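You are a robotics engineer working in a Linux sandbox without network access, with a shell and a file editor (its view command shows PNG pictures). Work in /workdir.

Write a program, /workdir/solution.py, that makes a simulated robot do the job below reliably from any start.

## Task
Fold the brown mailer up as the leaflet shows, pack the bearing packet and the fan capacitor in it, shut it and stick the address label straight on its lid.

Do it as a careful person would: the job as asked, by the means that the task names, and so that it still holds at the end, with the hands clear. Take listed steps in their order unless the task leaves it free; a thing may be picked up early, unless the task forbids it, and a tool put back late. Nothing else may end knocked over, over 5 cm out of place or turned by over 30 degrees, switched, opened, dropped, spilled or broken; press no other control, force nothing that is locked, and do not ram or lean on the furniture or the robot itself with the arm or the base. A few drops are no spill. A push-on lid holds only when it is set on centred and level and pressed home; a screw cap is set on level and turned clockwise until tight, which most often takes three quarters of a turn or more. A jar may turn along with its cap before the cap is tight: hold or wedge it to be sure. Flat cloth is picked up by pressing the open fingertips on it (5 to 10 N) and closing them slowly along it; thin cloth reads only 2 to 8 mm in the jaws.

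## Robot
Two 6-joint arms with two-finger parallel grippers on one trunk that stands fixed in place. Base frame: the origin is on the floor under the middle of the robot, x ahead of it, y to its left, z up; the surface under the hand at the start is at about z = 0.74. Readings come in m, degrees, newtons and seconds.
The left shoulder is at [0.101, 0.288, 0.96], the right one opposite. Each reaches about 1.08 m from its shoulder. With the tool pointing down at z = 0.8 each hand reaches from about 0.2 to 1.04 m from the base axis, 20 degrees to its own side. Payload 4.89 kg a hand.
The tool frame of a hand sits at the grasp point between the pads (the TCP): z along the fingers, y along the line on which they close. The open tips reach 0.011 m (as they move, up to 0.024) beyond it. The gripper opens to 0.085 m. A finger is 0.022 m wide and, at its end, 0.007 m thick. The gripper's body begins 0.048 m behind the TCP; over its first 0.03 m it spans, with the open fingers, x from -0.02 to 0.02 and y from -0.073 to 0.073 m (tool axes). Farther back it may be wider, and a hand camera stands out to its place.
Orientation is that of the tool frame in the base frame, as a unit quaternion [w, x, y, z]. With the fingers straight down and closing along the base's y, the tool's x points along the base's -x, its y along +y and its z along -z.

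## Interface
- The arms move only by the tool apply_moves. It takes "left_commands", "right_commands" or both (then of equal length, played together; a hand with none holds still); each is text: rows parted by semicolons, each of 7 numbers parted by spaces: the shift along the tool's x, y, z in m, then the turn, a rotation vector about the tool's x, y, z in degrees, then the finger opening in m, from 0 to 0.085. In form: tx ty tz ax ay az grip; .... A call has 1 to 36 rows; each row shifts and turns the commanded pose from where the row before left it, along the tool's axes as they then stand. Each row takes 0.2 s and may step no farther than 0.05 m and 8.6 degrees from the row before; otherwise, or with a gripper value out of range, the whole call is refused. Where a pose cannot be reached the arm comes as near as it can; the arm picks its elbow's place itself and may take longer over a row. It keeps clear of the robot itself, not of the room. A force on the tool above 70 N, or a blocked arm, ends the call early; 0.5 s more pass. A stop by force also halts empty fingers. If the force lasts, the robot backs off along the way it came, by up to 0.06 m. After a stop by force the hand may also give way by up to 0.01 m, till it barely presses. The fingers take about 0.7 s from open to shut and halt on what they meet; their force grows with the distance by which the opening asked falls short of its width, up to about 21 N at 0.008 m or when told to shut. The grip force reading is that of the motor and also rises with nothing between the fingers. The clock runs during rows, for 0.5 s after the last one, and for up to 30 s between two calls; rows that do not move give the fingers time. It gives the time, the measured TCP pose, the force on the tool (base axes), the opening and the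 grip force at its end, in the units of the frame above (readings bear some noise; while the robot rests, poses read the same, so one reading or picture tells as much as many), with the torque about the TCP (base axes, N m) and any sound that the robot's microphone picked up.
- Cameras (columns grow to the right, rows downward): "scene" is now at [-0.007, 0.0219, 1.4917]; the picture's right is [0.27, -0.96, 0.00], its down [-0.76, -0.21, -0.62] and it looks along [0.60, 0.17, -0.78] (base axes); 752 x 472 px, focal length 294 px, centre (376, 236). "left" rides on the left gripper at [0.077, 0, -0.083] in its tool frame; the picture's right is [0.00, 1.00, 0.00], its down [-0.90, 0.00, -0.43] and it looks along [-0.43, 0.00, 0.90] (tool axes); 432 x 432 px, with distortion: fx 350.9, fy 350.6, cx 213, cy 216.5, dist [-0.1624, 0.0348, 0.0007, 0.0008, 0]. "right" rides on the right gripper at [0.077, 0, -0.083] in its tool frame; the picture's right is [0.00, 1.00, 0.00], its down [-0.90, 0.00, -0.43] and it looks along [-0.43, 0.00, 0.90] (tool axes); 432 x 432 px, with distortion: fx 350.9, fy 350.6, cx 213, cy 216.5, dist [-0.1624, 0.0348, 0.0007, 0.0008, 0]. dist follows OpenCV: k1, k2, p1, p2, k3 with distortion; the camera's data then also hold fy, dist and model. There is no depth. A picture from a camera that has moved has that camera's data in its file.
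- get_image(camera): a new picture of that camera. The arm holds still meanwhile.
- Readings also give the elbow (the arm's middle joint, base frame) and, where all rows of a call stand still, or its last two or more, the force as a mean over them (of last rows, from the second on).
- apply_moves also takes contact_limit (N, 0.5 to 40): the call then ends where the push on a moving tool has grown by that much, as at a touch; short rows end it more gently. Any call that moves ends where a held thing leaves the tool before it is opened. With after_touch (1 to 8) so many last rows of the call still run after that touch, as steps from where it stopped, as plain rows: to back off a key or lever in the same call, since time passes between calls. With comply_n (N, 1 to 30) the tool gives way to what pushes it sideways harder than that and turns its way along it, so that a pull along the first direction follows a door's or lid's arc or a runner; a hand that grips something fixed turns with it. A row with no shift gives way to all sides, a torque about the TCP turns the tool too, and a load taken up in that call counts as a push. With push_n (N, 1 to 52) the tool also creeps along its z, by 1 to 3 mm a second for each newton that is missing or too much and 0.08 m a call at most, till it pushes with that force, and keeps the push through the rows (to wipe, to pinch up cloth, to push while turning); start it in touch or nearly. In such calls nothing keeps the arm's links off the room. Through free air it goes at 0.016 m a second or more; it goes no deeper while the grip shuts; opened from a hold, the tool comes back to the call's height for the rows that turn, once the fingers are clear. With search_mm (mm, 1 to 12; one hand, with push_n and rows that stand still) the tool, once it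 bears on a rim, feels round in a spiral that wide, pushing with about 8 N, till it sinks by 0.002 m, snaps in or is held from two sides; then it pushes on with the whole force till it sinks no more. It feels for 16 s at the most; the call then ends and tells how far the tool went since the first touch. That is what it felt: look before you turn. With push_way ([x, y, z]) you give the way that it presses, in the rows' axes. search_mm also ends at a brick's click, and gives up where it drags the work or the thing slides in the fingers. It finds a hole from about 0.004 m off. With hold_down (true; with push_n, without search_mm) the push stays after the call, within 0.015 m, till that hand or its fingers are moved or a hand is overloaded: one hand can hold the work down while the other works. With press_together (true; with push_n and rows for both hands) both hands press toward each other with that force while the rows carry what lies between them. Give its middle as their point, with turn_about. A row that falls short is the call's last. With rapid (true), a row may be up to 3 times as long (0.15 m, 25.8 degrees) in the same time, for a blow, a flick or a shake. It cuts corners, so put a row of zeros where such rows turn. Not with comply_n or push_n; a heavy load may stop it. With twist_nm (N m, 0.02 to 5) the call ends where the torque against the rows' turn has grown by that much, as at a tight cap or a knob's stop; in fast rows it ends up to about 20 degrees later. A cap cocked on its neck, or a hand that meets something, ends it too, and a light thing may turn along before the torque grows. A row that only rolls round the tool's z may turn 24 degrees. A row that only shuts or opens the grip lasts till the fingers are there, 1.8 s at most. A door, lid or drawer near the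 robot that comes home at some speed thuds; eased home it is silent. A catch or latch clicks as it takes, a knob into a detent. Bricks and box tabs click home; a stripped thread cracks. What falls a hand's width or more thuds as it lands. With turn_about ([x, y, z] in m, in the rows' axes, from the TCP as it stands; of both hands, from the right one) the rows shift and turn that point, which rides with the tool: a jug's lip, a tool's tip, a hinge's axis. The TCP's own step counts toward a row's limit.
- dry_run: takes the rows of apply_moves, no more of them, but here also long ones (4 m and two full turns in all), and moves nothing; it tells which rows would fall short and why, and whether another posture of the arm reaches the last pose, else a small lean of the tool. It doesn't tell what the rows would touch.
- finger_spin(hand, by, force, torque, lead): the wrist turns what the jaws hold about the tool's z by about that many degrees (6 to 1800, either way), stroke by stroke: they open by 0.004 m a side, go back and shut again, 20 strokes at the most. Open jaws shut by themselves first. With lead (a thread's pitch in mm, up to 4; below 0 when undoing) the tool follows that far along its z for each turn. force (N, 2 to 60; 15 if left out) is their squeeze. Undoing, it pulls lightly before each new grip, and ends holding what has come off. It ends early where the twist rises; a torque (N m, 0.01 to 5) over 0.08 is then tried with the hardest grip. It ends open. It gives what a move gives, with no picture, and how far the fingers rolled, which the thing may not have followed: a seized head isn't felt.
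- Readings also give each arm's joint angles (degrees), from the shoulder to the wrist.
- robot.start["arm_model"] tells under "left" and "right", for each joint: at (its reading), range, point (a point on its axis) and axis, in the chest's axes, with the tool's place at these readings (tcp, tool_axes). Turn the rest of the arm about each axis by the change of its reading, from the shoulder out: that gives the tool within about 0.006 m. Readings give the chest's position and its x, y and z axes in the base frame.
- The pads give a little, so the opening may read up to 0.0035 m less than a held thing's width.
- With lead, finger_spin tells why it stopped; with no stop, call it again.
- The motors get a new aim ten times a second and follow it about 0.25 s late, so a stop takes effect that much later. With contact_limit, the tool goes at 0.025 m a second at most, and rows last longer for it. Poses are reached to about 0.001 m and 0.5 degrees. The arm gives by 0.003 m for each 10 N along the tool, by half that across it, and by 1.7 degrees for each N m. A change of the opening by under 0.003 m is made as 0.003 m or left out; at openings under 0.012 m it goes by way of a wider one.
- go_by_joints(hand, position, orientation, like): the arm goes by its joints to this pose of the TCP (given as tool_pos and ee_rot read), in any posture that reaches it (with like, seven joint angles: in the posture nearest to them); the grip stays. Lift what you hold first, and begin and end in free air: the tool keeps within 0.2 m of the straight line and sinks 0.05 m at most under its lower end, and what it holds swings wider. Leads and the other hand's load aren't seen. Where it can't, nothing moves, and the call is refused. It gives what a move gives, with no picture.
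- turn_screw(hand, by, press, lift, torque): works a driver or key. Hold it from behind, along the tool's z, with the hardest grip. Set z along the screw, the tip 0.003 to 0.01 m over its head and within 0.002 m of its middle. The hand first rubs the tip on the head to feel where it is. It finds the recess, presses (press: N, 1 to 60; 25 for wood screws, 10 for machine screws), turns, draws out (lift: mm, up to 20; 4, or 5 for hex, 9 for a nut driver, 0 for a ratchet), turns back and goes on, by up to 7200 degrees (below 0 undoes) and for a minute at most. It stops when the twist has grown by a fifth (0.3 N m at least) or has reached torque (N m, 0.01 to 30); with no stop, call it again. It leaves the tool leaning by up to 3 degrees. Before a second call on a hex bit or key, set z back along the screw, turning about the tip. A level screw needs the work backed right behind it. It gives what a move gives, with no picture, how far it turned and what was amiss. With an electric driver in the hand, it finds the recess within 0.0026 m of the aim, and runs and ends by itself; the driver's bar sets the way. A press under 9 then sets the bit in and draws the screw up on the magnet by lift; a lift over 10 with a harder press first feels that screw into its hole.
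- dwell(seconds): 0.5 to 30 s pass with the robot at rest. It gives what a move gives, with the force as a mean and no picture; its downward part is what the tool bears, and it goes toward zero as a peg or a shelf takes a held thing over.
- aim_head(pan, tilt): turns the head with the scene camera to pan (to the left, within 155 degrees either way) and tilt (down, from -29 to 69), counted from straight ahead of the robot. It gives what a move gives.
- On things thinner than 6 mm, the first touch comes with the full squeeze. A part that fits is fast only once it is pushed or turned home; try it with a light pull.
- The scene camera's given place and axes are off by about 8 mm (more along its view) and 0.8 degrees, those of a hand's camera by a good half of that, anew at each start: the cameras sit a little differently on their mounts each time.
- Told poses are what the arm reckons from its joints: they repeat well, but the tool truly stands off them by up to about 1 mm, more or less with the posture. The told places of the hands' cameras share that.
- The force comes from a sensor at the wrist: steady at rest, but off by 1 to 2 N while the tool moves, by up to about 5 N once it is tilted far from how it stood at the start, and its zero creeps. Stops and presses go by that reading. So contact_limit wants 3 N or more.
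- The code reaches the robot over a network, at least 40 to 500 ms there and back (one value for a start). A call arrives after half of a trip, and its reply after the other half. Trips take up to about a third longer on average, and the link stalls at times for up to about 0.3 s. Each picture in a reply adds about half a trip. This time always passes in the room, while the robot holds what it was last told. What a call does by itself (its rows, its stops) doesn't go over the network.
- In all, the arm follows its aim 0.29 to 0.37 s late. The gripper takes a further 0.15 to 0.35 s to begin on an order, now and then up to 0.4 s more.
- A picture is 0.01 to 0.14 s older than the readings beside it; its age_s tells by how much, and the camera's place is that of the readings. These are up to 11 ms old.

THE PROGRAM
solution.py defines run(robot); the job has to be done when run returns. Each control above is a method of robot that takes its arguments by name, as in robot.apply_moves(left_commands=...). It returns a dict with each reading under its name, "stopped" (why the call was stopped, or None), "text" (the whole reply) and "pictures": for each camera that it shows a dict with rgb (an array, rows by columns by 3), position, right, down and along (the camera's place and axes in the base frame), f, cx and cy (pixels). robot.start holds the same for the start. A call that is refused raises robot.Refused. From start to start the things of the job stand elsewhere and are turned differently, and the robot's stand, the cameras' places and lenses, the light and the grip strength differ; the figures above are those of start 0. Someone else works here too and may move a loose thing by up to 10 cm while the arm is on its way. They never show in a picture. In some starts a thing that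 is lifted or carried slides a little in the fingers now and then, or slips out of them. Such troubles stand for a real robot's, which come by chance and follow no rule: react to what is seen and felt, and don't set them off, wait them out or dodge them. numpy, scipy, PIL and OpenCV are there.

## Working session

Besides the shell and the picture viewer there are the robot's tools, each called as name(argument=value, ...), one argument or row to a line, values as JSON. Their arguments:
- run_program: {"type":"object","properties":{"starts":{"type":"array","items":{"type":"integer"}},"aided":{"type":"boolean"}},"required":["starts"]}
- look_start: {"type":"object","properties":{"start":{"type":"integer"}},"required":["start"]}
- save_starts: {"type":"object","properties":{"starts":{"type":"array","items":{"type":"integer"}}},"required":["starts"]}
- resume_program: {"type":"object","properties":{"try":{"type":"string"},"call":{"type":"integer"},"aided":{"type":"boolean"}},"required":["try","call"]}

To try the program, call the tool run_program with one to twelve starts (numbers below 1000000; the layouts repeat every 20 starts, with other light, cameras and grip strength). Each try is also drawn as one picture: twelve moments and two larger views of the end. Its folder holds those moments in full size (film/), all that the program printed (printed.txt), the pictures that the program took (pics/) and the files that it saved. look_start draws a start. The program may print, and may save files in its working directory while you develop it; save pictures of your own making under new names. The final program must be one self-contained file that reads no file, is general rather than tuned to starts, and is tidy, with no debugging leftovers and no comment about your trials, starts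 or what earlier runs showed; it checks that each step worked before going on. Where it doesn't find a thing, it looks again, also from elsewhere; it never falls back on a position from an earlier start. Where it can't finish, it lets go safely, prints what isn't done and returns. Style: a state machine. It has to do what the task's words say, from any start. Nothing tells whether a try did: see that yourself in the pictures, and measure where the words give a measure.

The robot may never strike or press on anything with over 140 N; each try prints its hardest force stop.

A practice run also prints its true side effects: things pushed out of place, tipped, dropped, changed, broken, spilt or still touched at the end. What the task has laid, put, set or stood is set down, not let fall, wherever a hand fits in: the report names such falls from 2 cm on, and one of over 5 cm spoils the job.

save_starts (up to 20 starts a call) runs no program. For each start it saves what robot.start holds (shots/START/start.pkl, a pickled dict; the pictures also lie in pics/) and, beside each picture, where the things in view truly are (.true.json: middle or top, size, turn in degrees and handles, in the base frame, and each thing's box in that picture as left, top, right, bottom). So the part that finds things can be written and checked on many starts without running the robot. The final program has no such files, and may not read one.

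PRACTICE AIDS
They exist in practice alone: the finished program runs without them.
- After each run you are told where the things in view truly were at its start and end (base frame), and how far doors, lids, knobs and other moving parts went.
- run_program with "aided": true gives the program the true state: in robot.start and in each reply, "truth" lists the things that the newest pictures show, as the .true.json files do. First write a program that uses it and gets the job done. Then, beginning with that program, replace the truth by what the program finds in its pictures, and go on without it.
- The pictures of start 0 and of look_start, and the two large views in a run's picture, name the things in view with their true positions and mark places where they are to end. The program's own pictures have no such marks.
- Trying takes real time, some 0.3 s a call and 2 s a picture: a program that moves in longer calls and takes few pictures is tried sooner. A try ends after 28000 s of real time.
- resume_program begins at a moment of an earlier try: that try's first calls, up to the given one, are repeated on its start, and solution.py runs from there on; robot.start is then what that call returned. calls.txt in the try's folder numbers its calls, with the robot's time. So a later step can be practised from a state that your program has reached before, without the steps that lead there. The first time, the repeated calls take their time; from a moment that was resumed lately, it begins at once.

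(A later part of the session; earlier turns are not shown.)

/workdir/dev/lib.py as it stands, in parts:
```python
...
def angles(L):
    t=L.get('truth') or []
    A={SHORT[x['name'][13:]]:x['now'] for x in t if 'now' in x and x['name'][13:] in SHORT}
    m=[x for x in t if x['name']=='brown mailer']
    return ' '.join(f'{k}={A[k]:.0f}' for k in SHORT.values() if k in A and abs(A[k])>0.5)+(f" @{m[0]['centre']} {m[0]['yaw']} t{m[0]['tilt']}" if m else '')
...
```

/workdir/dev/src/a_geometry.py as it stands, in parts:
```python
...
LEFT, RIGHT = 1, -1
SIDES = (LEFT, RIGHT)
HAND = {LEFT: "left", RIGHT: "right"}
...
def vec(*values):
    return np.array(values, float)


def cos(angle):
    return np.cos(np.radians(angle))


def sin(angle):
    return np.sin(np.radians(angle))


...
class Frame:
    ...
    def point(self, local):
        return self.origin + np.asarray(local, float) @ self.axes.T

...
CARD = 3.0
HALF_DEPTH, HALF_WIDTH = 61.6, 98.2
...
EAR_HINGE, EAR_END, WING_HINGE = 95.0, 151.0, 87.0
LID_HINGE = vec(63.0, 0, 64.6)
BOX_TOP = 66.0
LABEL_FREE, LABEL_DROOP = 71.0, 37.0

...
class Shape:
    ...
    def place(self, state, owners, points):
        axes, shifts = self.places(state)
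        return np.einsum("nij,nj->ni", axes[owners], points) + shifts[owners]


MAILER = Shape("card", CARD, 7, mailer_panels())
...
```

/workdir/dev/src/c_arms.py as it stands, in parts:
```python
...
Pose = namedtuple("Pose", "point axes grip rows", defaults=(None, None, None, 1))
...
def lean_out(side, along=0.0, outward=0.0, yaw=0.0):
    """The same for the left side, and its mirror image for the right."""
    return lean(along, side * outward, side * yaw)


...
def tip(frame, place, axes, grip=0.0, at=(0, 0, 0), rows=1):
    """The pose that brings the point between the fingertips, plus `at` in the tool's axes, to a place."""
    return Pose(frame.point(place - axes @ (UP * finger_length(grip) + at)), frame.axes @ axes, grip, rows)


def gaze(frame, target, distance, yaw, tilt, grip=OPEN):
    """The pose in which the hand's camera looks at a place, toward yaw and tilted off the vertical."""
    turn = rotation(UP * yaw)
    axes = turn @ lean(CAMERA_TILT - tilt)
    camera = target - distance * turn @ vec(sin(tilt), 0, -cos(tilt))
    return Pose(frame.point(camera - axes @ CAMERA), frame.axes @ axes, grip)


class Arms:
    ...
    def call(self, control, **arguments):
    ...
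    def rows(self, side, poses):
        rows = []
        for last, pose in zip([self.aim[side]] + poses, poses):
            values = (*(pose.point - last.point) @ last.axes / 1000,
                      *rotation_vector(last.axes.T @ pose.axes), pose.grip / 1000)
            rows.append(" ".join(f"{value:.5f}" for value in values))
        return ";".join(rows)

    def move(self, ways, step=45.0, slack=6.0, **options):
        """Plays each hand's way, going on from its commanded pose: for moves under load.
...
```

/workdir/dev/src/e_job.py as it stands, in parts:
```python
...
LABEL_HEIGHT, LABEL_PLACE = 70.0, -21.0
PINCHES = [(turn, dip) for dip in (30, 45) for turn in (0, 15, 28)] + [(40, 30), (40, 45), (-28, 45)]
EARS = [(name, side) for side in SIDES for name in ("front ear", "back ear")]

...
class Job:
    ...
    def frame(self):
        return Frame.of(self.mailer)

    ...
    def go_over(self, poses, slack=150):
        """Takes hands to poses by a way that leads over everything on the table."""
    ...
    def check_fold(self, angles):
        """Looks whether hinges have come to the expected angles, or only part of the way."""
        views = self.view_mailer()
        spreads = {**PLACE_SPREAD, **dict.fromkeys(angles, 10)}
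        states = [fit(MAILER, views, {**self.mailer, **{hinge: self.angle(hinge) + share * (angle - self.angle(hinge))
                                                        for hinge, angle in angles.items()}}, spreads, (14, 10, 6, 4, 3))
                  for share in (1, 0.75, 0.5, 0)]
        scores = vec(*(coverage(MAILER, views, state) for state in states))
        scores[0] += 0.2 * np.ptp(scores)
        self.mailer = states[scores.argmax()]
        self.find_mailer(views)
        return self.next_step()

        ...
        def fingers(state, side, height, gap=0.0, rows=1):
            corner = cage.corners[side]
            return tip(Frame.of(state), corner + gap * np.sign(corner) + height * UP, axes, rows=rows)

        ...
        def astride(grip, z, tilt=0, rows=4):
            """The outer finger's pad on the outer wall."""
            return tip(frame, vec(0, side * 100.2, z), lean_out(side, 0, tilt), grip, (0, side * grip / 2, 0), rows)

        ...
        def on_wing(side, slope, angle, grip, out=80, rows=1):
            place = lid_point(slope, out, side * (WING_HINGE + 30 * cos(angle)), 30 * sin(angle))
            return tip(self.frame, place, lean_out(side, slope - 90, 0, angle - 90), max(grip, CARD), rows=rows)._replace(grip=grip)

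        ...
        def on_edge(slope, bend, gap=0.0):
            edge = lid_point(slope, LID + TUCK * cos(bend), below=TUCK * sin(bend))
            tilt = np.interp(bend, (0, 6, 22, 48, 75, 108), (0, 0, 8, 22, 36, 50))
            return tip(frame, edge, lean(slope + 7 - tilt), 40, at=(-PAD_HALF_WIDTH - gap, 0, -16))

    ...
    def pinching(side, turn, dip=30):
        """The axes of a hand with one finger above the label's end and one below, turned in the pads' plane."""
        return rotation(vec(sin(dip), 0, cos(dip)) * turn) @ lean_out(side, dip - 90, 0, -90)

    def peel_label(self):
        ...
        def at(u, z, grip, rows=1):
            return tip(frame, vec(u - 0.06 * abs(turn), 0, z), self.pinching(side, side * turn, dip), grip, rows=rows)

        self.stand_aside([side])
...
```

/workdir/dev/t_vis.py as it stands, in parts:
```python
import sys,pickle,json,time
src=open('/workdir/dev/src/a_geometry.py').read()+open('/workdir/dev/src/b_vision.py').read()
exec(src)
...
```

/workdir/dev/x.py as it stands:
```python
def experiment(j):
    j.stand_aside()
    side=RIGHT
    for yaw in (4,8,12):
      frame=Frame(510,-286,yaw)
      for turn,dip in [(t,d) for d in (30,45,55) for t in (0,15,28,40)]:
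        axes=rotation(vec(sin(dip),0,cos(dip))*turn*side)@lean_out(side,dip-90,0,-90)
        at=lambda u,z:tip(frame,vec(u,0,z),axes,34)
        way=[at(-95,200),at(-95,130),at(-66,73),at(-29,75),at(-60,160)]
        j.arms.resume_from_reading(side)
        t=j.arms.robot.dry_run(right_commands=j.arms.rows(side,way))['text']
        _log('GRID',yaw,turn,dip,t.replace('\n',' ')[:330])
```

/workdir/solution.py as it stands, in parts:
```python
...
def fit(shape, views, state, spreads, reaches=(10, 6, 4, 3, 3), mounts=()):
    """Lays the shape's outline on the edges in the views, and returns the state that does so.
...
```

resume_program(
  try="088_start66",
  call=366,
  aided=false,
)

```text
start 66: the program ran to its end; ended at 774 s after 37 calls; force stops 0; side effects: none; picture: runs/092_start66/film.png
truly, at the start (base frame, m): brown mailer middle [0.563, 0.084, 0.741], turned -29.0 degrees; bearing packet middle [0.451, 0.319, 0.749], turned -131.0 degrees; brown mailer inside top [0.565, 0.088, 0.743], turned -29.0 degrees; fan capacitor middle [0.552, 0.485, 0.749], turned 167.0 degrees; address label middle [0.51, -0.286, 0.81], turned -82.0 degrees; brown mailer left lid wing middle [0.557, 0.3, 0.741], turned to 0.0 degrees (shut 90.0, open 0.0); brown mailer left back ear middle [0.501, 0.224, 0.741], turned to 0.0 degrees (shut 90.0, open 0.0); brown mailer lid middle [0.653, 0.245, 0.741], turned to -0.0 degrees (shut 90.0, open 0.0); brown mailer tuck flap middle [0.695, 0.322, 0.741], turned to -0.0 degrees (shut 90.0, open 0.0); brown mailer back wall middle [0.608, 0.166, 0.741], turned to -0.0 degrees (shut 90.0, open 0.0); brown mailer left wall top middle [0.419, 0.164, 0.741], turned to 0.0 degrees (shut 90.0, open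 0.0); brown mailer left outer wall middle [0.45, 0.147, 0.741], turned to 0.0 degrees (shut 90.0, open 0.0); brown mailer left inner wall middle [0.389, 0.181, 0.741], turned to 0.0 degrees (shut 90.0, open 0.0); label feeder middle [0.565, -0.278, 0.792], turned -82.0 degrees; brown mailer right front ear middle [0.626, -0.055, 0.741], turned to -0.0 degrees (shut 90.0, open 0.0); brown mailer right lid wing middle [0.75, 0.193, 0.741], turned to 0.0 degrees (shut 90.0, open 0.0)
truly, at the end (base frame, m): address label middle [0.51, -0.286, 0.81], turned -82.0 degrees; label feeder middle [0.565, -0.278, 0.792], turned -82.0 degrees; brown mailer left wall top middle [0.549, 0.182, 0.805], turned to 83.7 degrees (shut 90.0, open 0.0); brown mailer left outer wall middle [0.549, 0.186, 0.773], turned to 89.6 degrees (shut 90.0, open 0.0); brown mailer left inner wall middle [0.549, 0.178, 0.774], turned to 95.6 degrees (shut 90.0, open 0.0); brown mailer left lid wing middle [0.549, 0.174, 0.779], turned to 89.0 degrees (shut 90.0, open 0.0)
truly, parts that move: brown mailer left lid wing turns from 90 (shut) to 0 (open) degrees: 0 at the start, 0 to 89 on the way, 89 at the end; brown mailer left back ear turns from 90 (shut) to 0 (open) degrees: 0 at the start, 0 to 0 on the way, 0 at the end; brown mailer lid turns from 90 (shut) to 0 (open) degrees: -0 at the start, -0 to 91 on the way, 91 at the end; brown mailer tuck flap turns from 90 (shut) to 0 (open) degrees: -0 at the start, -0 to 88.6 on the way, 88.6 at the end; brown mailer back wall turns from 90 (shut) to 0 (open) degrees: -0 at the start, -0 to 91.2 on the way, 91.2 at the end; brown mailer left wall top turns from 90 (shut) to 0 (open) degrees: 0 at the start, 0 to 83.7 on the way, 83.7 at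 the end; brown mailer left outer wall turns from 90 (shut) to 0 (open) degrees: 0 at the start, 0 to 89.6 on the way, 89.6 at the end; brown mailer left inner wall turns from 90 (shut) to 0 (open) degrees: 0 at the start, 0 to 95.6 on the way, 95.6 at the end
```

```bash
cd /workdir; grep -h GRID runs/092_start66/log.txt | cut -c1-260 | sed -n 13,24p;  grep -h GRID runs/092_start66/log.txt | cut -c1-60 | sed -n '1,12p;25,36p'
```

```text
GRID 8 0 30 right hand would fall short: row 1, 2, 3, 4, 5 (row 1: the arm would meet the robot's body; short by 0.078 m and 35.0 degrees; another posture of the arm reaches the last pose)
GRID 8 15 30 right hand would fall short: row 1, 2, 3, 4, 5 (row 1: the arm would meet the robot's body; short by 0.057 m and 23.0 degrees; no clear posture reaches the last pose from here; it does with the tool turned by [-1.0, -15.0, 2.0] degrees about the b
GRID 8 28 30 right hand would fall short: row 3 (row 3: the arm would meet the robot's body; short by 0.016 m and 0.0 degrees; another posture of the arm reaches the last pose)
GRID 8 40 30 right hand would fall short: row 3 (row 3: the arm would meet the robot's body; short by 0.015 m and 0.0 degrees; another posture of the arm reaches the last pose)
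GRID 8 0 45 right hand would fall short: row 1, 2, 3, 4, 5 (row 1: the arm would meet the robot's body; short by 0.03 m and 13.0 degrees; no clear posture reaches the last pose from here; it does with the tool turned by [2.0, -15.0, 0.0] degrees about the base
GRID 8 15 45 right hand would fall short: row 2, 3, 4, 5 (row 2: the arm would meet the robot's body; short by 0.07 m and 0.0 degrees; another posture of the arm reaches the last pose)
GRID 8 28 45 every row is in reach
GRID 8 40 45 every row is in reach
GRID 8 0 55 right hand would fall short: row 2, 3, 4 (row 2: the arm would meet the robot's body; short by 0.041 m and 0.0 degrees; another posture of the arm reaches the last pose)
GRID 8 15 55 every row is in reach
GRID 8 28 55 every row is in reach
GRID 8 40 55 every row is in reach
GRID 4 0 30 right hand would fall short: row 1, 2, 3, 4, 5 (
GRID 4 15 30 right hand would fall short: row 1, 2, 3, 4, 5 
GRID 4 28 30 right hand would fall short: row 3 (row 3: the 
GRID 4 40 30 every row is in reach
GRID 4 0 45 right hand would fall short: row 1, 2, 3, 4, 5 (
GRID 4 15 45 right hand would fall short: row 2, 3 (row 2: t
GRID 4 28 45 every row is in reach
GRID 4 40 45 every row is in reach
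GRID 4 0 55 right hand would fall short: row 2, 3 (row 2: th
GRID 4 15 55 every row is in reach
GRID 4 28 55 every row is in reach
GRID 4 40 55 every row is in reach
GRID 12 0 30 right hand would fall short: row 1, 2, 3, 4, 5 
GRID 12 15 30 right hand would fall short: row 1, 2, 3, 4, 5
GRID 12 28 30 right hand would fall short: row 1, 2, 3 (row 
GRID 12 40 30 right hand would fall short: row 3, 4 (row 3: 
GRID 12 0 45 right hand would fall short: row 1, 2, 3, 4, 5 
GRID 12 15 45 right hand would fall short: row 1, 2, 3, 4, 5
GRID 12 28 45 every row is in reach
GRID 12 40 45 every row is in reach
GRID 12 0 55 right hand would fall short: row 2, 3, 4 (row 2
GRID 12 15 55 right hand would fall short: row 2, 3 (row 2: 
GRID 12 28 55 every row is in reach
GRID 12 40 55 every row is in reach
```

```bash
cd /workdir; python3 - <<'EOF'
p='dev/src/e_job.py';s=open(p).read()
s=s.replace('''            return tip(frame, vec(u - 0.06 * abs(turn), 0, z), self.pinching(side, side * turn, dip), grip, rows=rows)
''','''            place = vec(u + 0.2 * (dip - 30) - 0.03 * turn, 0, z)
            return tip(frame, place, self.pinching(side, side * turn, dip), grip, rows=rows)
''')
s=s.replace('''PINCHES = [(turn, dip) for dip in (30, 45) for turn in (0, 15, 28)] + [(40, 30), (40, 45), (-28, 45)]
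''','''PINCHES = [(turn, dip) for dip in (30, 45, 55) for turn in (0, 15, 28)] + [(40, 45), (40, 55)]
''')
open(p,'w').write(s)
EOF
echo 'PINCHES=[(40,55)]' > dev/x.py; dev/mk runs/088_start66/state_0366_peel_label.pk dev/x.py
```

```text
(no output)
```

resume_program(
  try="088_start66",
  call=366,
  aided=true,
)

```text
start 66: the program ran to its end; ended at 915 s after 68 calls; force stops 0; side effects: none; picture: runs/093_start66/film.png
truly, at the start (base frame, m): brown mailer middle [0.563, 0.084, 0.741], turned -29.0 degrees; bearing packet middle [0.451, 0.319, 0.749], turned -131.0 degrees; brown mailer inside top [0.565, 0.088, 0.743], turned -29.0 degrees; fan capacitor middle [0.552, 0.485, 0.749], turned 167.0 degrees; address label middle [0.51, -0.286, 0.81], turned -82.0 degrees; brown mailer left lid wing middle [0.557, 0.3, 0.741], turned to 0.0 degrees (shut 90.0, open 0.0); brown mailer left back ear middle [0.501, 0.224, 0.741], turned to 0.0 degrees (shut 90.0, open 0.0); brown mailer lid middle [0.653, 0.245, 0.741], turned to -0.0 degrees (shut 90.0, open 0.0); brown mailer tuck flap middle [0.695, 0.322, 0.741], turned to -0.0 degrees (shut 90.0, open 0.0); brown mailer back wall middle [0.608, 0.166, 0.741], turned to -0.0 degrees (shut 90.0, open 0.0); brown mailer left wall top middle [0.419, 0.164, 0.741], turned to 0.0 degrees (shut 90.0, open 0.0); brown mailer left outer wall middle [0.45, 0.147, 0.741], turned to 0.0 degrees (shut 90.0, open 0.0); brown mailer left inner wall middle [0.389, 0.181, 0.741], turned to 0.0 degrees (shut 90.0, open 0.0); label feeder middle [0.565, -0.278, 0.792], turned -82.0 degrees; brown mailer right front ear middle [0.626, -0.055, 0.741], turned to -0.0 degrees (shut 90.0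, open 0.0); brown mailer right lid wing middle [0.75, 0.193, 0.741], turned to 0.0 degrees (shut 90.0, open 0.0)
truly, at the end (base frame, m): address label middle [0.548, 0.062, 0.804], turned -90.0 degrees; label feeder middle [0.565, -0.278, 0.792], turned -82.0 degrees; brown mailer left wall top middle [0.549, 0.182, 0.805], turned to 83.7 degrees (shut 90.0, open 0.0); brown mailer left outer wall middle [0.549, 0.186, 0.773], turned to 89.6 degrees (shut 90.0, open 0.0); brown mailer left inner wall middle [0.549, 0.178, 0.774], turned to 95.6 degrees (shut 90.0, open 0.0); brown mailer left lid wing middle [0.549, 0.174, 0.779], turned to 89.0 degrees (shut 90.0, open 0.0)
truly, parts that move: brown mailer left lid wing turns from 90 (shut) to 0 (open) degrees: 0 at the start, 0 to 89 on the way, 89 at the end; brown mailer left back ear turns from 90 (shut) to 0 (open) degrees: 0 at the start, 0 to 0 on the way, 0 at the end; brown mailer lid turns from 90 (shut) to 0 (open) degrees: -0 at the start, -0 to 91.3 on the way, 91.3 at the end; brown mailer tuck flap turns from 90 (shut) to 0 (open) degrees: -0 at the start, -0 to 88.6 on the way, 88.3 at the end; brown mailer back wall turns from 90 (shut) to 0 (open) degrees: -0 at the start, -0 to 91.2 on the way, 91 at the end; brown mailer left wall top turns from 90 (shut) to 0 (open) degrees: 0 at the start, 0 to 83.7 on the way, 83.7 at the end; brown mailer left outer wall turns from 90 (shut) to 0 (open) degrees: 0 at the start, 0 to 89.6 on the way, 89.6 at the end; brown mailer left inner wall turns from 90 (shut) to 0 (open) degrees: 0 at the start, 0 to 95.6 on the way, 95.6 at the end
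```

```bash
cd /workdir; cut -c1-170 runs/093_start66/log.txt | grep -v "pic " | sed -n 3,22p; grep "stuck" runs/093_start66/log.txt|tail -1; dev/mk runs/088_start66/state_0366_peel_label.pk
```

```text
   SEEN find_label address label 508.7,-284.9,7.8 err -1.3,1.1,-0.2
#369 [771] stand_aside:907 r:-70.0,-604.3,289.9 F=0,0,-0 w=85.0
#370 [771] can_follow:595 dry every row is in reach
#371 [776] peel_label:1672 r:-126.2,-380.5,129.6 F=0,-0,0 w=34.0
#373 [779] peel_label:1677 r:-66.2,-373.5,75.1 F=0,0,0 w=34.0
#374 [788] peel_label:1678 r:-65.6,-372.9,78.4 F=1,0,8 w=7.1 | label@512,-285,87,-82,35
#375 [794] peel_label:1681 r:-96.1,-377.4,159.5 F=0,-0,-1 | label@471,-292,131,-82,59
STATE lay_label call 375
#376 [797] look_at_held_label:1688 l:14.8,-15.9,274.5 F=0,1,0 w=85.0 r:-16.0,-20.6,129.6 F=1,-0,1 | label@559,63,110,-89,37
   SEEN agree=0.90 depth=195.7 y=84 yaw=0.4 err -1.2,-2.8,0.4 eLF=81/90 eLB=84/90 wL=84/89 Ro=92/90
   SEEN held label (np.float64(-41.04134881057645), array([ 7.27956049, -0.56011767,  0.        ]))
#378 [802] lay_label:1720 r:-31.8,-21.0,78.9 F=-0,-0,1 | label@550,62,75,-90,6
#379 [804] lay_label:1721 l:24.0,-21.2,78.5 F=-0,0,0
#380 [808] lay_label:1722 l:24.7,-21.7,68.4 F=0,-0,2 STOP stopped in row 14 (left hand): the force on the tool changed by as muc | label@550,62,75,-90,10
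#381 [810] lay_label:1723 l:24.7,-21.7,67.7 F=-1,0,8
#382 [814] lay_label:1726 l:24.8,-21.7,67.8 F=-1,-0,7 r:-93.0,-21.0,103.7 F=1,-1,0 w=8.0 | label@548,62,66,-90,3
#383 [816] lay_label:1727 l:24.5,-21.5,95.5 F=-0,0,1 | label@548,62,64,-90,2
#384 [820] stand_aside:907 r:-71.8,-604.1,290.4 F=0,0,-0 w=85.0
STATE press_label call 384
#385 [824] view_mailer:918 l:16.0,168.1,314.2 F=1,0,0 w=85.0 r:13.5,-169.3,311.9 F=-0,-0,-0 w=85.0
   SEEN stuck label -1.0,-22.7,-0.3 true -1.0,-25.0,0.0
```

resume_program(
  try="088_start66",
  call=366,
  aided=true,
)

```text
start 66: the program ran to its end; ended at 911 s after 73 calls; force stops 0; side effects: none; picture: runs/094_start66/film.png
truly, at the start (base frame, m): brown mailer middle [0.563, 0.084, 0.741], turned -29.0 degrees; bearing packet middle [0.451, 0.319, 0.749], turned -131.0 degrees; brown mailer inside top [0.565, 0.088, 0.743], turned -29.0 degrees; fan capacitor middle [0.552, 0.485, 0.749], turned 167.0 degrees; address label middle [0.51, -0.286, 0.81], turned -82.0 degrees; brown mailer left lid wing middle [0.557, 0.3, 0.741], turned to 0.0 degrees (shut 90.0, open 0.0); brown mailer left back ear middle [0.501, 0.224, 0.741], turned to 0.0 degrees (shut 90.0, open 0.0); brown mailer lid middle [0.653, 0.245, 0.741], turned to -0.0 degrees (shut 90.0, open 0.0); brown mailer tuck flap middle [0.695, 0.322, 0.741], turned to -0.0 degrees (shut 90.0, open 0.0); brown mailer back wall middle [0.608, 0.166, 0.741], turned to -0.0 degrees (shut 90.0, open 0.0); brown mailer left wall top middle [0.419, 0.164, 0.741], turned to 0.0 degrees (shut 90.0, open 0.0); brown mailer left outer wall middle [0.45, 0.147, 0.741], turned to 0.0 degrees (shut 90.0, open 0.0); brown mailer left inner wall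 middle [0.389, 0.181, 0.741], turned to 0.0 degrees (shut 90.0, open 0.0); label feeder middle [0.565, -0.278, 0.792], turned -82.0 degrees; brown mailer right front ear middle [0.626, -0.055, 0.741], turned to -0.0 degrees (shut 90.0, open 0.0); brown mailer right lid wing middle [0.75, 0.193, 0.741], turned to 0.0 degrees (shut 90.0, open 0.0)
truly, at the end (base frame, m): address label middle [0.547, 0.064, 0.804], turned -90.0 degrees; label feeder middle [0.565, -0.278, 0.792], turned -82.0 degrees; brown mailer left wall top middle [0.549, 0.183, 0.805], turned to 83.7 degrees (shut 90.0, open 0.0); brown mailer left outer wall middle [0.549, 0.186, 0.773], turned to 89.6 degrees (shut 90.0, open 0.0); brown mailer left inner wall middle [0.549, 0.179, 0.774], turned to 95.6 degrees (shut 90.0, open 0.0); brown mailer left lid wing middle [0.549, 0.175, 0.779], turned to 89.0 degrees (shut 90.0, open 0.0)
truly, parts that move: brown mailer left lid wing turns from 90 (shut) to 0 (open) degrees: 0 at the start, 0 to 89 on the way, 89 at the end; brown mailer left back ear turns from 90 (shut) to 0 (open) degrees: 0 at the start, 0 to 0 on the way, 0 at the end; brown mailer lid turns from 90 (shut) to 0 (open) degrees: -0 at the start, -0 to 91.3 on the way, 91.3 at the end; brown mailer tuck flap turns from 90 (shut) to 0 (open) degrees: -0 at the start, -0 to 88.6 on the way, 88.3 at the end; brown mailer back wall turns from 90 (shut) to 0 (open) degrees: -0 at the start, -0 to 91.2 on the way, 90.9 at the end; brown mailer left wall top turns from 90 (shut) to 0 (open) degrees: 0 at the start, 0 to 83.7 on the way, 83.7 at the end; brown mailer left outer wall turns from 90 (shut) to 0 (open) degrees: 0 at the start, 0 to 89.6 on the way, 89.6 at the end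; brown mailer left inner wall turns from 90 (shut) to 0 (open) degrees: 0 at the start, 0 to 95.6 on the way, 95.6 at the end
```

```bash
cd /workdir; cut -c1-170 runs/094_start66/log.txt | grep -v "pic " | sed -n 3,26p; grep "stuck" runs/094_start66/log.txt|tail -1
```

```text
   SEEN find_label address label 508.8,-284.9,7.9 err -1.2,1.1,-0.1
#369 [771] stand_aside:907 r:-70.8,-604.2,291.5 F=1,0,-0 w=85.0
#370 [771] can_follow:595 dry right hand would fall short: row 1, 2, 3, 4 (row 1: the arm would meet the robot
#371 [771] can_follow:595 dry right hand would fall short: row 1, 2, 3, 4 (row 1: the arm would meet the robot
#372 [771] can_follow:595 dry right hand would fall short: row 3, 4 (row 3: the arm would meet the robot's bod
#373 [771] can_follow:595 dry right hand would fall short: row 1, 2, 3, 4 (row 1: the arm would meet the robot
#374 [771] can_follow:595 dry right hand would fall short: row 2, 3, 4 (row 2: the arm would meet the robot's 
#375 [771] can_follow:595 dry every row is in reach
#376 [777] peel_label:1672 r:-128.7,-380.1,129.5 F=0,0,0 w=34.0
#378 [780] peel_label:1677 r:-67.1,-372.5,74.6 F=-0,-0,-0 w=34.0
#379 [785] peel_label:1678 r:-64.1,-372.0,80.3 F=9,-0,12 w=1.2 | label@517,-285,80,-82,0
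#380 [790] peel_label:1681 r:-97.5,-376.5,159.0 F=0,-0,-1 | label@473,-292,135,-82,50
STATE lay_label call 380
#381 [793] look_at_held_label:1688 l:14.6,-15.5,275.0 F=-0,2,-1 w=85.0 r:-14.4,-20.9,129.8 F=1,0,0 | label@559,62,110,-90,37
   SEEN agree=0.90 depth=195.8 y=84 yaw=0.3 err -1.1,-3.0,0.3 eLF=81/90 eLB=84/90 wL=84/89 Ro=92/90
   SEEN held label (np.float64(-27.751284357381095), array([ 7.57113315, -1.69497141,  0.        ]))
#383 [799] lay_label:1720 r:-31.3,-18.9,77.4 F=-0,-0,0 | label@548,63,75,-90,5
#384 [801] lay_label:1721 l:24.7,-20.8,77.9 F=1,0,2
#385 [804] lay_label:1722 l:25.6,-21.1,68.2 F=0,1,3 STOP stopped in row 15 (left hand): the force on the tool changed by as muc | label@548,64,74,-90,9
#386 [806] lay_label:1723 l:25.7,-21.1,67.8 F=-1,1,6
#387 [811] lay_label:1726 l:25.8,-21.2,67.8 F=-1,1,7 r:-92.6,-18.4,101.7 F=1,0,0 w=8.0 | label@547,64,65,-90,2
#388 [812] lay_label:1727 l:25.9,-21.3,95.9 F=-0,0,1
#389 [817] stand_aside:907 r:-70.5,-604.3,289.1 F=-0,1,0 w=84.8
STATE press_label call 389
   SEEN stuck label -2.2,-21.7,-1.1 true -2.0,-23.0,0.0
```

```bash
cd /workdir; dev/mk clean; awk 'length>120{print FILENAME": "FNR": "$0}' dev/src/*.py; python3 - <<'EOF'
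import re,ast
s=open('/workdir/solution.py').read()
names=set(re.findall(r'def (\w+)',s))|set(re.findall(r'\b[A-Z][A-Z_]{2,}\b',s))|set(re.findall(r'self\.(\w+)',s))
for n in sorted(names):
    if len(re.findall(r'\b'+n+r'\b',s))<2: print('unused',n)
EOF
grep -n "#" solution.py | grep -v "# ---"
```

```text
dev/src/c_arms.py: 157:         return "would fall short" not in self.call("dry_run", **{f"{HAND[side]}_commands": self.rows(side, way)})["text"]
dev/src/d_plan.py: 138:     way = np.vstack([MAILER.place(state, MAILER.owners, MAILER.points)[::6] for _, states in strokes for state in states])
dev/src/d_plan.py: 161:     cost = np.hypot(2 * (x - 550), y + side * 90) + 10 * np.maximum(20 - spare, 0) + 10 * np.maximum(70 - from_approach, 0)
dev/src/e_job.py: 164:                                                         for hinge, angle in angles.items()}}, spreads, (14, 10, 6, 4, 3))
dev/src/e_job.py: 229:             self.go_over({side: gaze(middle, vec(-30, side * outward, 0), distance, side * yaw, tilt) for side in SIDES})
dev/src/e_job.py: 358:                 arms.move({side: [fingers(way[0], side, max(heights[side], -1) - press[side], rows=2)] for side in SIDES},
dev/src/e_job.py: 411:         self.go_over({RIGHT: tip(frame, vec(edge - 80, -40, 60), tipping), LEFT: tip(frame, vec(185, 200, 120), scooping)})
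dev/src/e_job.py: 514:             return tip(frame, hinge + 110 * outward + (CARD / 2 + np.interp(angle, (55, 90), (13, 7))) * normal, lifting)
dev/src/e_job.py: 521:             place = vec(0, side * (HALF_WIDTH - 6.7 * sin(top) + 45 * cos(angle)), 64.6 + 6.7 * cos(top) + 45 * sin(angle))
dev/src/e_job.py: 546:                 arms.move({side: [astride(*pose) for pose in ((20, 16), (14, 17), (10, 18), (squeeze, 19), (12, 18), (22, 18))]})
dev/src/e_job.py: 737:         way = [Pose(self.frame.point((*bend, end[2])), goal.axes if index else None) for index, bend in enumerate(bends)]
dev/src/e_job.py: 779:             return tip(self.frame, place, lean_out(side, slope - 90, 0, angle - 90), max(grip, CARD), rows=rows)._replace(grip=grip)
dev/src/e_job.py: 789:         arms.move({side: [on_wing(side, slope, 95 if slope > 45 else 91, 0) for slope in np.linspace(max(start, 75), 33, 13)]
dev/src/e_job.py: 835:         path = ((48, 3), (42, 4), (37, 6), (39, 22), (41, 35), (42, 48), (42, 60), (42, 75), (41, 90), (40, 100), (39, 108))
dev/src/e_job.py: 836:         arms.move({side: [on_edge(slope, bend, gap * max(0, 1 - bend / 90) - 0.5) for slope, bend in path if bend > bent]},
unused MORPH_CLOSE
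unused MORPH_OPEN
186:# A good is gripped across its length, which lies along its u. Its footprint takes in the
187:# capacitor's terminals on either side. `berth` is where it is set down in the box, `shove`
188:# how far it is then slid away from the tuck flap's way, and `lean` tips the wrist off the lid.
634:# Two fingertips in opposite inner corners of the blank cage it. `corners` holds the left
635:# and the right hand's corner, `easy` the blank's yaw at which the hands stand side by side.
1140:            # A fingertip has to bear on the table, or it rides up on the card. One that snags is eased for a step.
1270:        # Close to the robot the arm has room at a front ear only if the hand slants less.
```

```bash
cd /workdir; cp -r dev/src dev/src_094; python3 - <<'EOF'
def sub(p,*pairs):
    s=open(p).read()
    for a,b in pairs:
        assert s.count(a)==1,(s.count(a),a)
        s=s.replace(a,b)
    open(p,'w').write(s)
sub('dev/src/c_arms.py',('''        return "would fall short" not in self.call("dry_run", **{f"{HAND[side]}_commands": self.rows(side, way)})["text"]
''','''        reply = self.call("dry_run", **{f"{HAND[side]}_commands": self.rows(side, way)})
        return "would fall short" not in reply["text"]
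'''))
sub('dev/src/d_plan.py',('''    way = np.vstack([MAILER.place(state, MAILER.owners, MAILER.points)[::6] for _, states in strokes for state in states])
''','''    way = np.vstack([MAILER.place(state, MAILER.owners, MAILER.points)[::6]
                     for _, states in strokes for state in states])
'''),('''    cost = np.hypot(2 * (x - 550), y + side * 90) + 10 * np.maximum(20 - spare, 0) + 10 * np.maximum(70 - from_approach, 0)
''','''    cost = np.hypot(2 * (x - 550), y + side * 90)
    cost += 10 * np.maximum(20 - spare, 0) + 10 * np.maximum(70 - from_approach, 0)
'''))
sub('dev/src/e_job.py',
('''        states = [fit(MAILER, views, {**self.mailer, **{hinge: self.angle(hinge) + share * (angle - self.angle(hinge))
                                                        for hinge, angle in angles.items()}}, spreads, (14, 10, 6, 4, 3))
                  for share in (1, 0.75, 0.5, 0)]
''','''        guesses = [{hinge: self.angle(hinge) + share * (angle - self.angle(hinge)) for hinge, angle in angles.items()}
                   for share in (1, 0.75, 0.5, 0)]
        states = [fit(MAILER, views, {**self.mailer, **guess}, spreads, (14, 10, 6, 4, 3)) for guess in guesses]
'''),
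('''            self.go_over({side: gaze(middle, vec(-30, side * outward, 0), distance, side * yaw, tilt) for side in SIDES})
''','''            self.go_over({side: gaze(middle, vec(-30, side * outward, 0), distance, side * yaw, tilt)
                          for side in SIDES})
'''),
('''                arms.move({side: [fingers(way[0], side, max(heights[side], -1) - press[side], rows=2)] for side in SIDES},
                          step=10)
''','''                arms.move({side: [fingers(way[0], side, max(heights[side], -1) - press[side], rows=2)]
                           for side in SIDES}, step=10)
'''),
('''        self.go_over({RIGHT: tip(frame, vec(edge - 80, -40, 60), tipping), LEFT: tip(frame, vec(185, 200, 120), scooping)})
''','''        self.go_over({RIGHT: tip(frame, vec(edge - 80, -40, 60), tipping),
                      LEFT: tip(frame, vec(185, 200, 120), scooping)})
'''),
('''            return tip(frame, hinge + 110 * outward + (CARD / 2 + np.interp(angle, (55, 90), (13, 7))) * normal, lifting)
''','''            gap = np.interp(angle, (55, 90), (13, 7))
            return tip(frame, hinge + 110 * outward + (CARD / 2 + gap) * normal, lifting)
'''),
('''            place = vec(0, side * (HALF_WIDTH - 6.7 * sin(top) + 45 * cos(angle)), 64.6 + 6.7 * cos(top) + 45 * sin(angle))
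''','''            place = vec(0, side * HALF_WIDTH, WALL_TOP) + RIM * vec(0, -side * sin(top), cos(top))
            place += 45 * vec(0, side * cos(angle), sin(angle))
'''),
('''                arms.move({side: [astride(*pose) for pose in ((20, 16), (14, 17), (10, 18), (squeeze, 19), (12, 18), (22, 18))]})
''','''                way = (20, 16), (14, 17), (10, 18), (squeeze, 19), (12, 18), (22, 18)
                arms.move({side: [astride(*pose) for pose in way]})
'''),
('''        way = [Pose(self.frame.point((*bend, end[2])), goal.axes if index else None) for index, bend in enumerate(bends)]
''','''        way = [Pose(self.frame.point((*bend, end[2])), goal.axes if index else None)
               for index, bend in enumerate(bends)]
'''),
('''            return tip(self.frame, place, lean_out(side, slope - 90, 0, angle - 90), max(grip, CARD), rows=rows)._replace(grip=grip)
''','''            axes = lean_out(side, slope - 90, 0, angle - 90)
            return tip(self.frame, place, axes, max(grip, CARD), rows=rows)._replace(grip=grip)
'''),
('''        arms.move({side: [on_wing(side, slope, 95 if slope > 45 else 91, 0) for slope in np.linspace(max(start, 75), 33, 13)]
                   for side in SIDES})
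''','''        slopes = np.linspace(max(start, 75), 33, 13)
        arms.move({side: [on_wing(side, slope, 95 if slope > 45 else 91, 0) for slope in slopes] for side in SIDES})
'''),
('''        path = ((48, 3), (42, 4), (37, 6), (39, 22), (41, 35), (42, 48), (42, 60), (42, 75), (41, 90), (40, 100), (39, 108))
        arms.move({side: [on_edge(slope, bend, gap * max(0, 1 - bend / 90) - 0.5) for slope, bend in path if bend > bent]},
                  step=5)
''','''        slopes = 48, 42, 37, 39, 41, 42, 42, 42, 41, 40, 39
        bends = 3, 4, 6, 22, 35, 48, 60, 75, 90, 100, 108
        arms.move({side: [on_edge(slope, bend, gap * max(0, 1 - bend / 90) - 0.5)
                          for slope, bend in zip(slopes, bends) if bend > bent]}, step=5)
'''))
sub('dev/src/a_geometry.py',('''LID_HINGE = vec(63.0, 0, 64.6)
BOX_TOP = 66.0
''','''WALL_TOP, RIM, BOX_TOP = 64.6, 6.7, 66.0
LID_HINGE = vec(63.0, 0, WALL_TOP)
'''))
EOF
dev/mk clean; awk 'length>120{print FILENAME": "FNR": "$0}' dev/src/*.py; cp solution.py dev/clean_095.py
```

```text
(no output)
```

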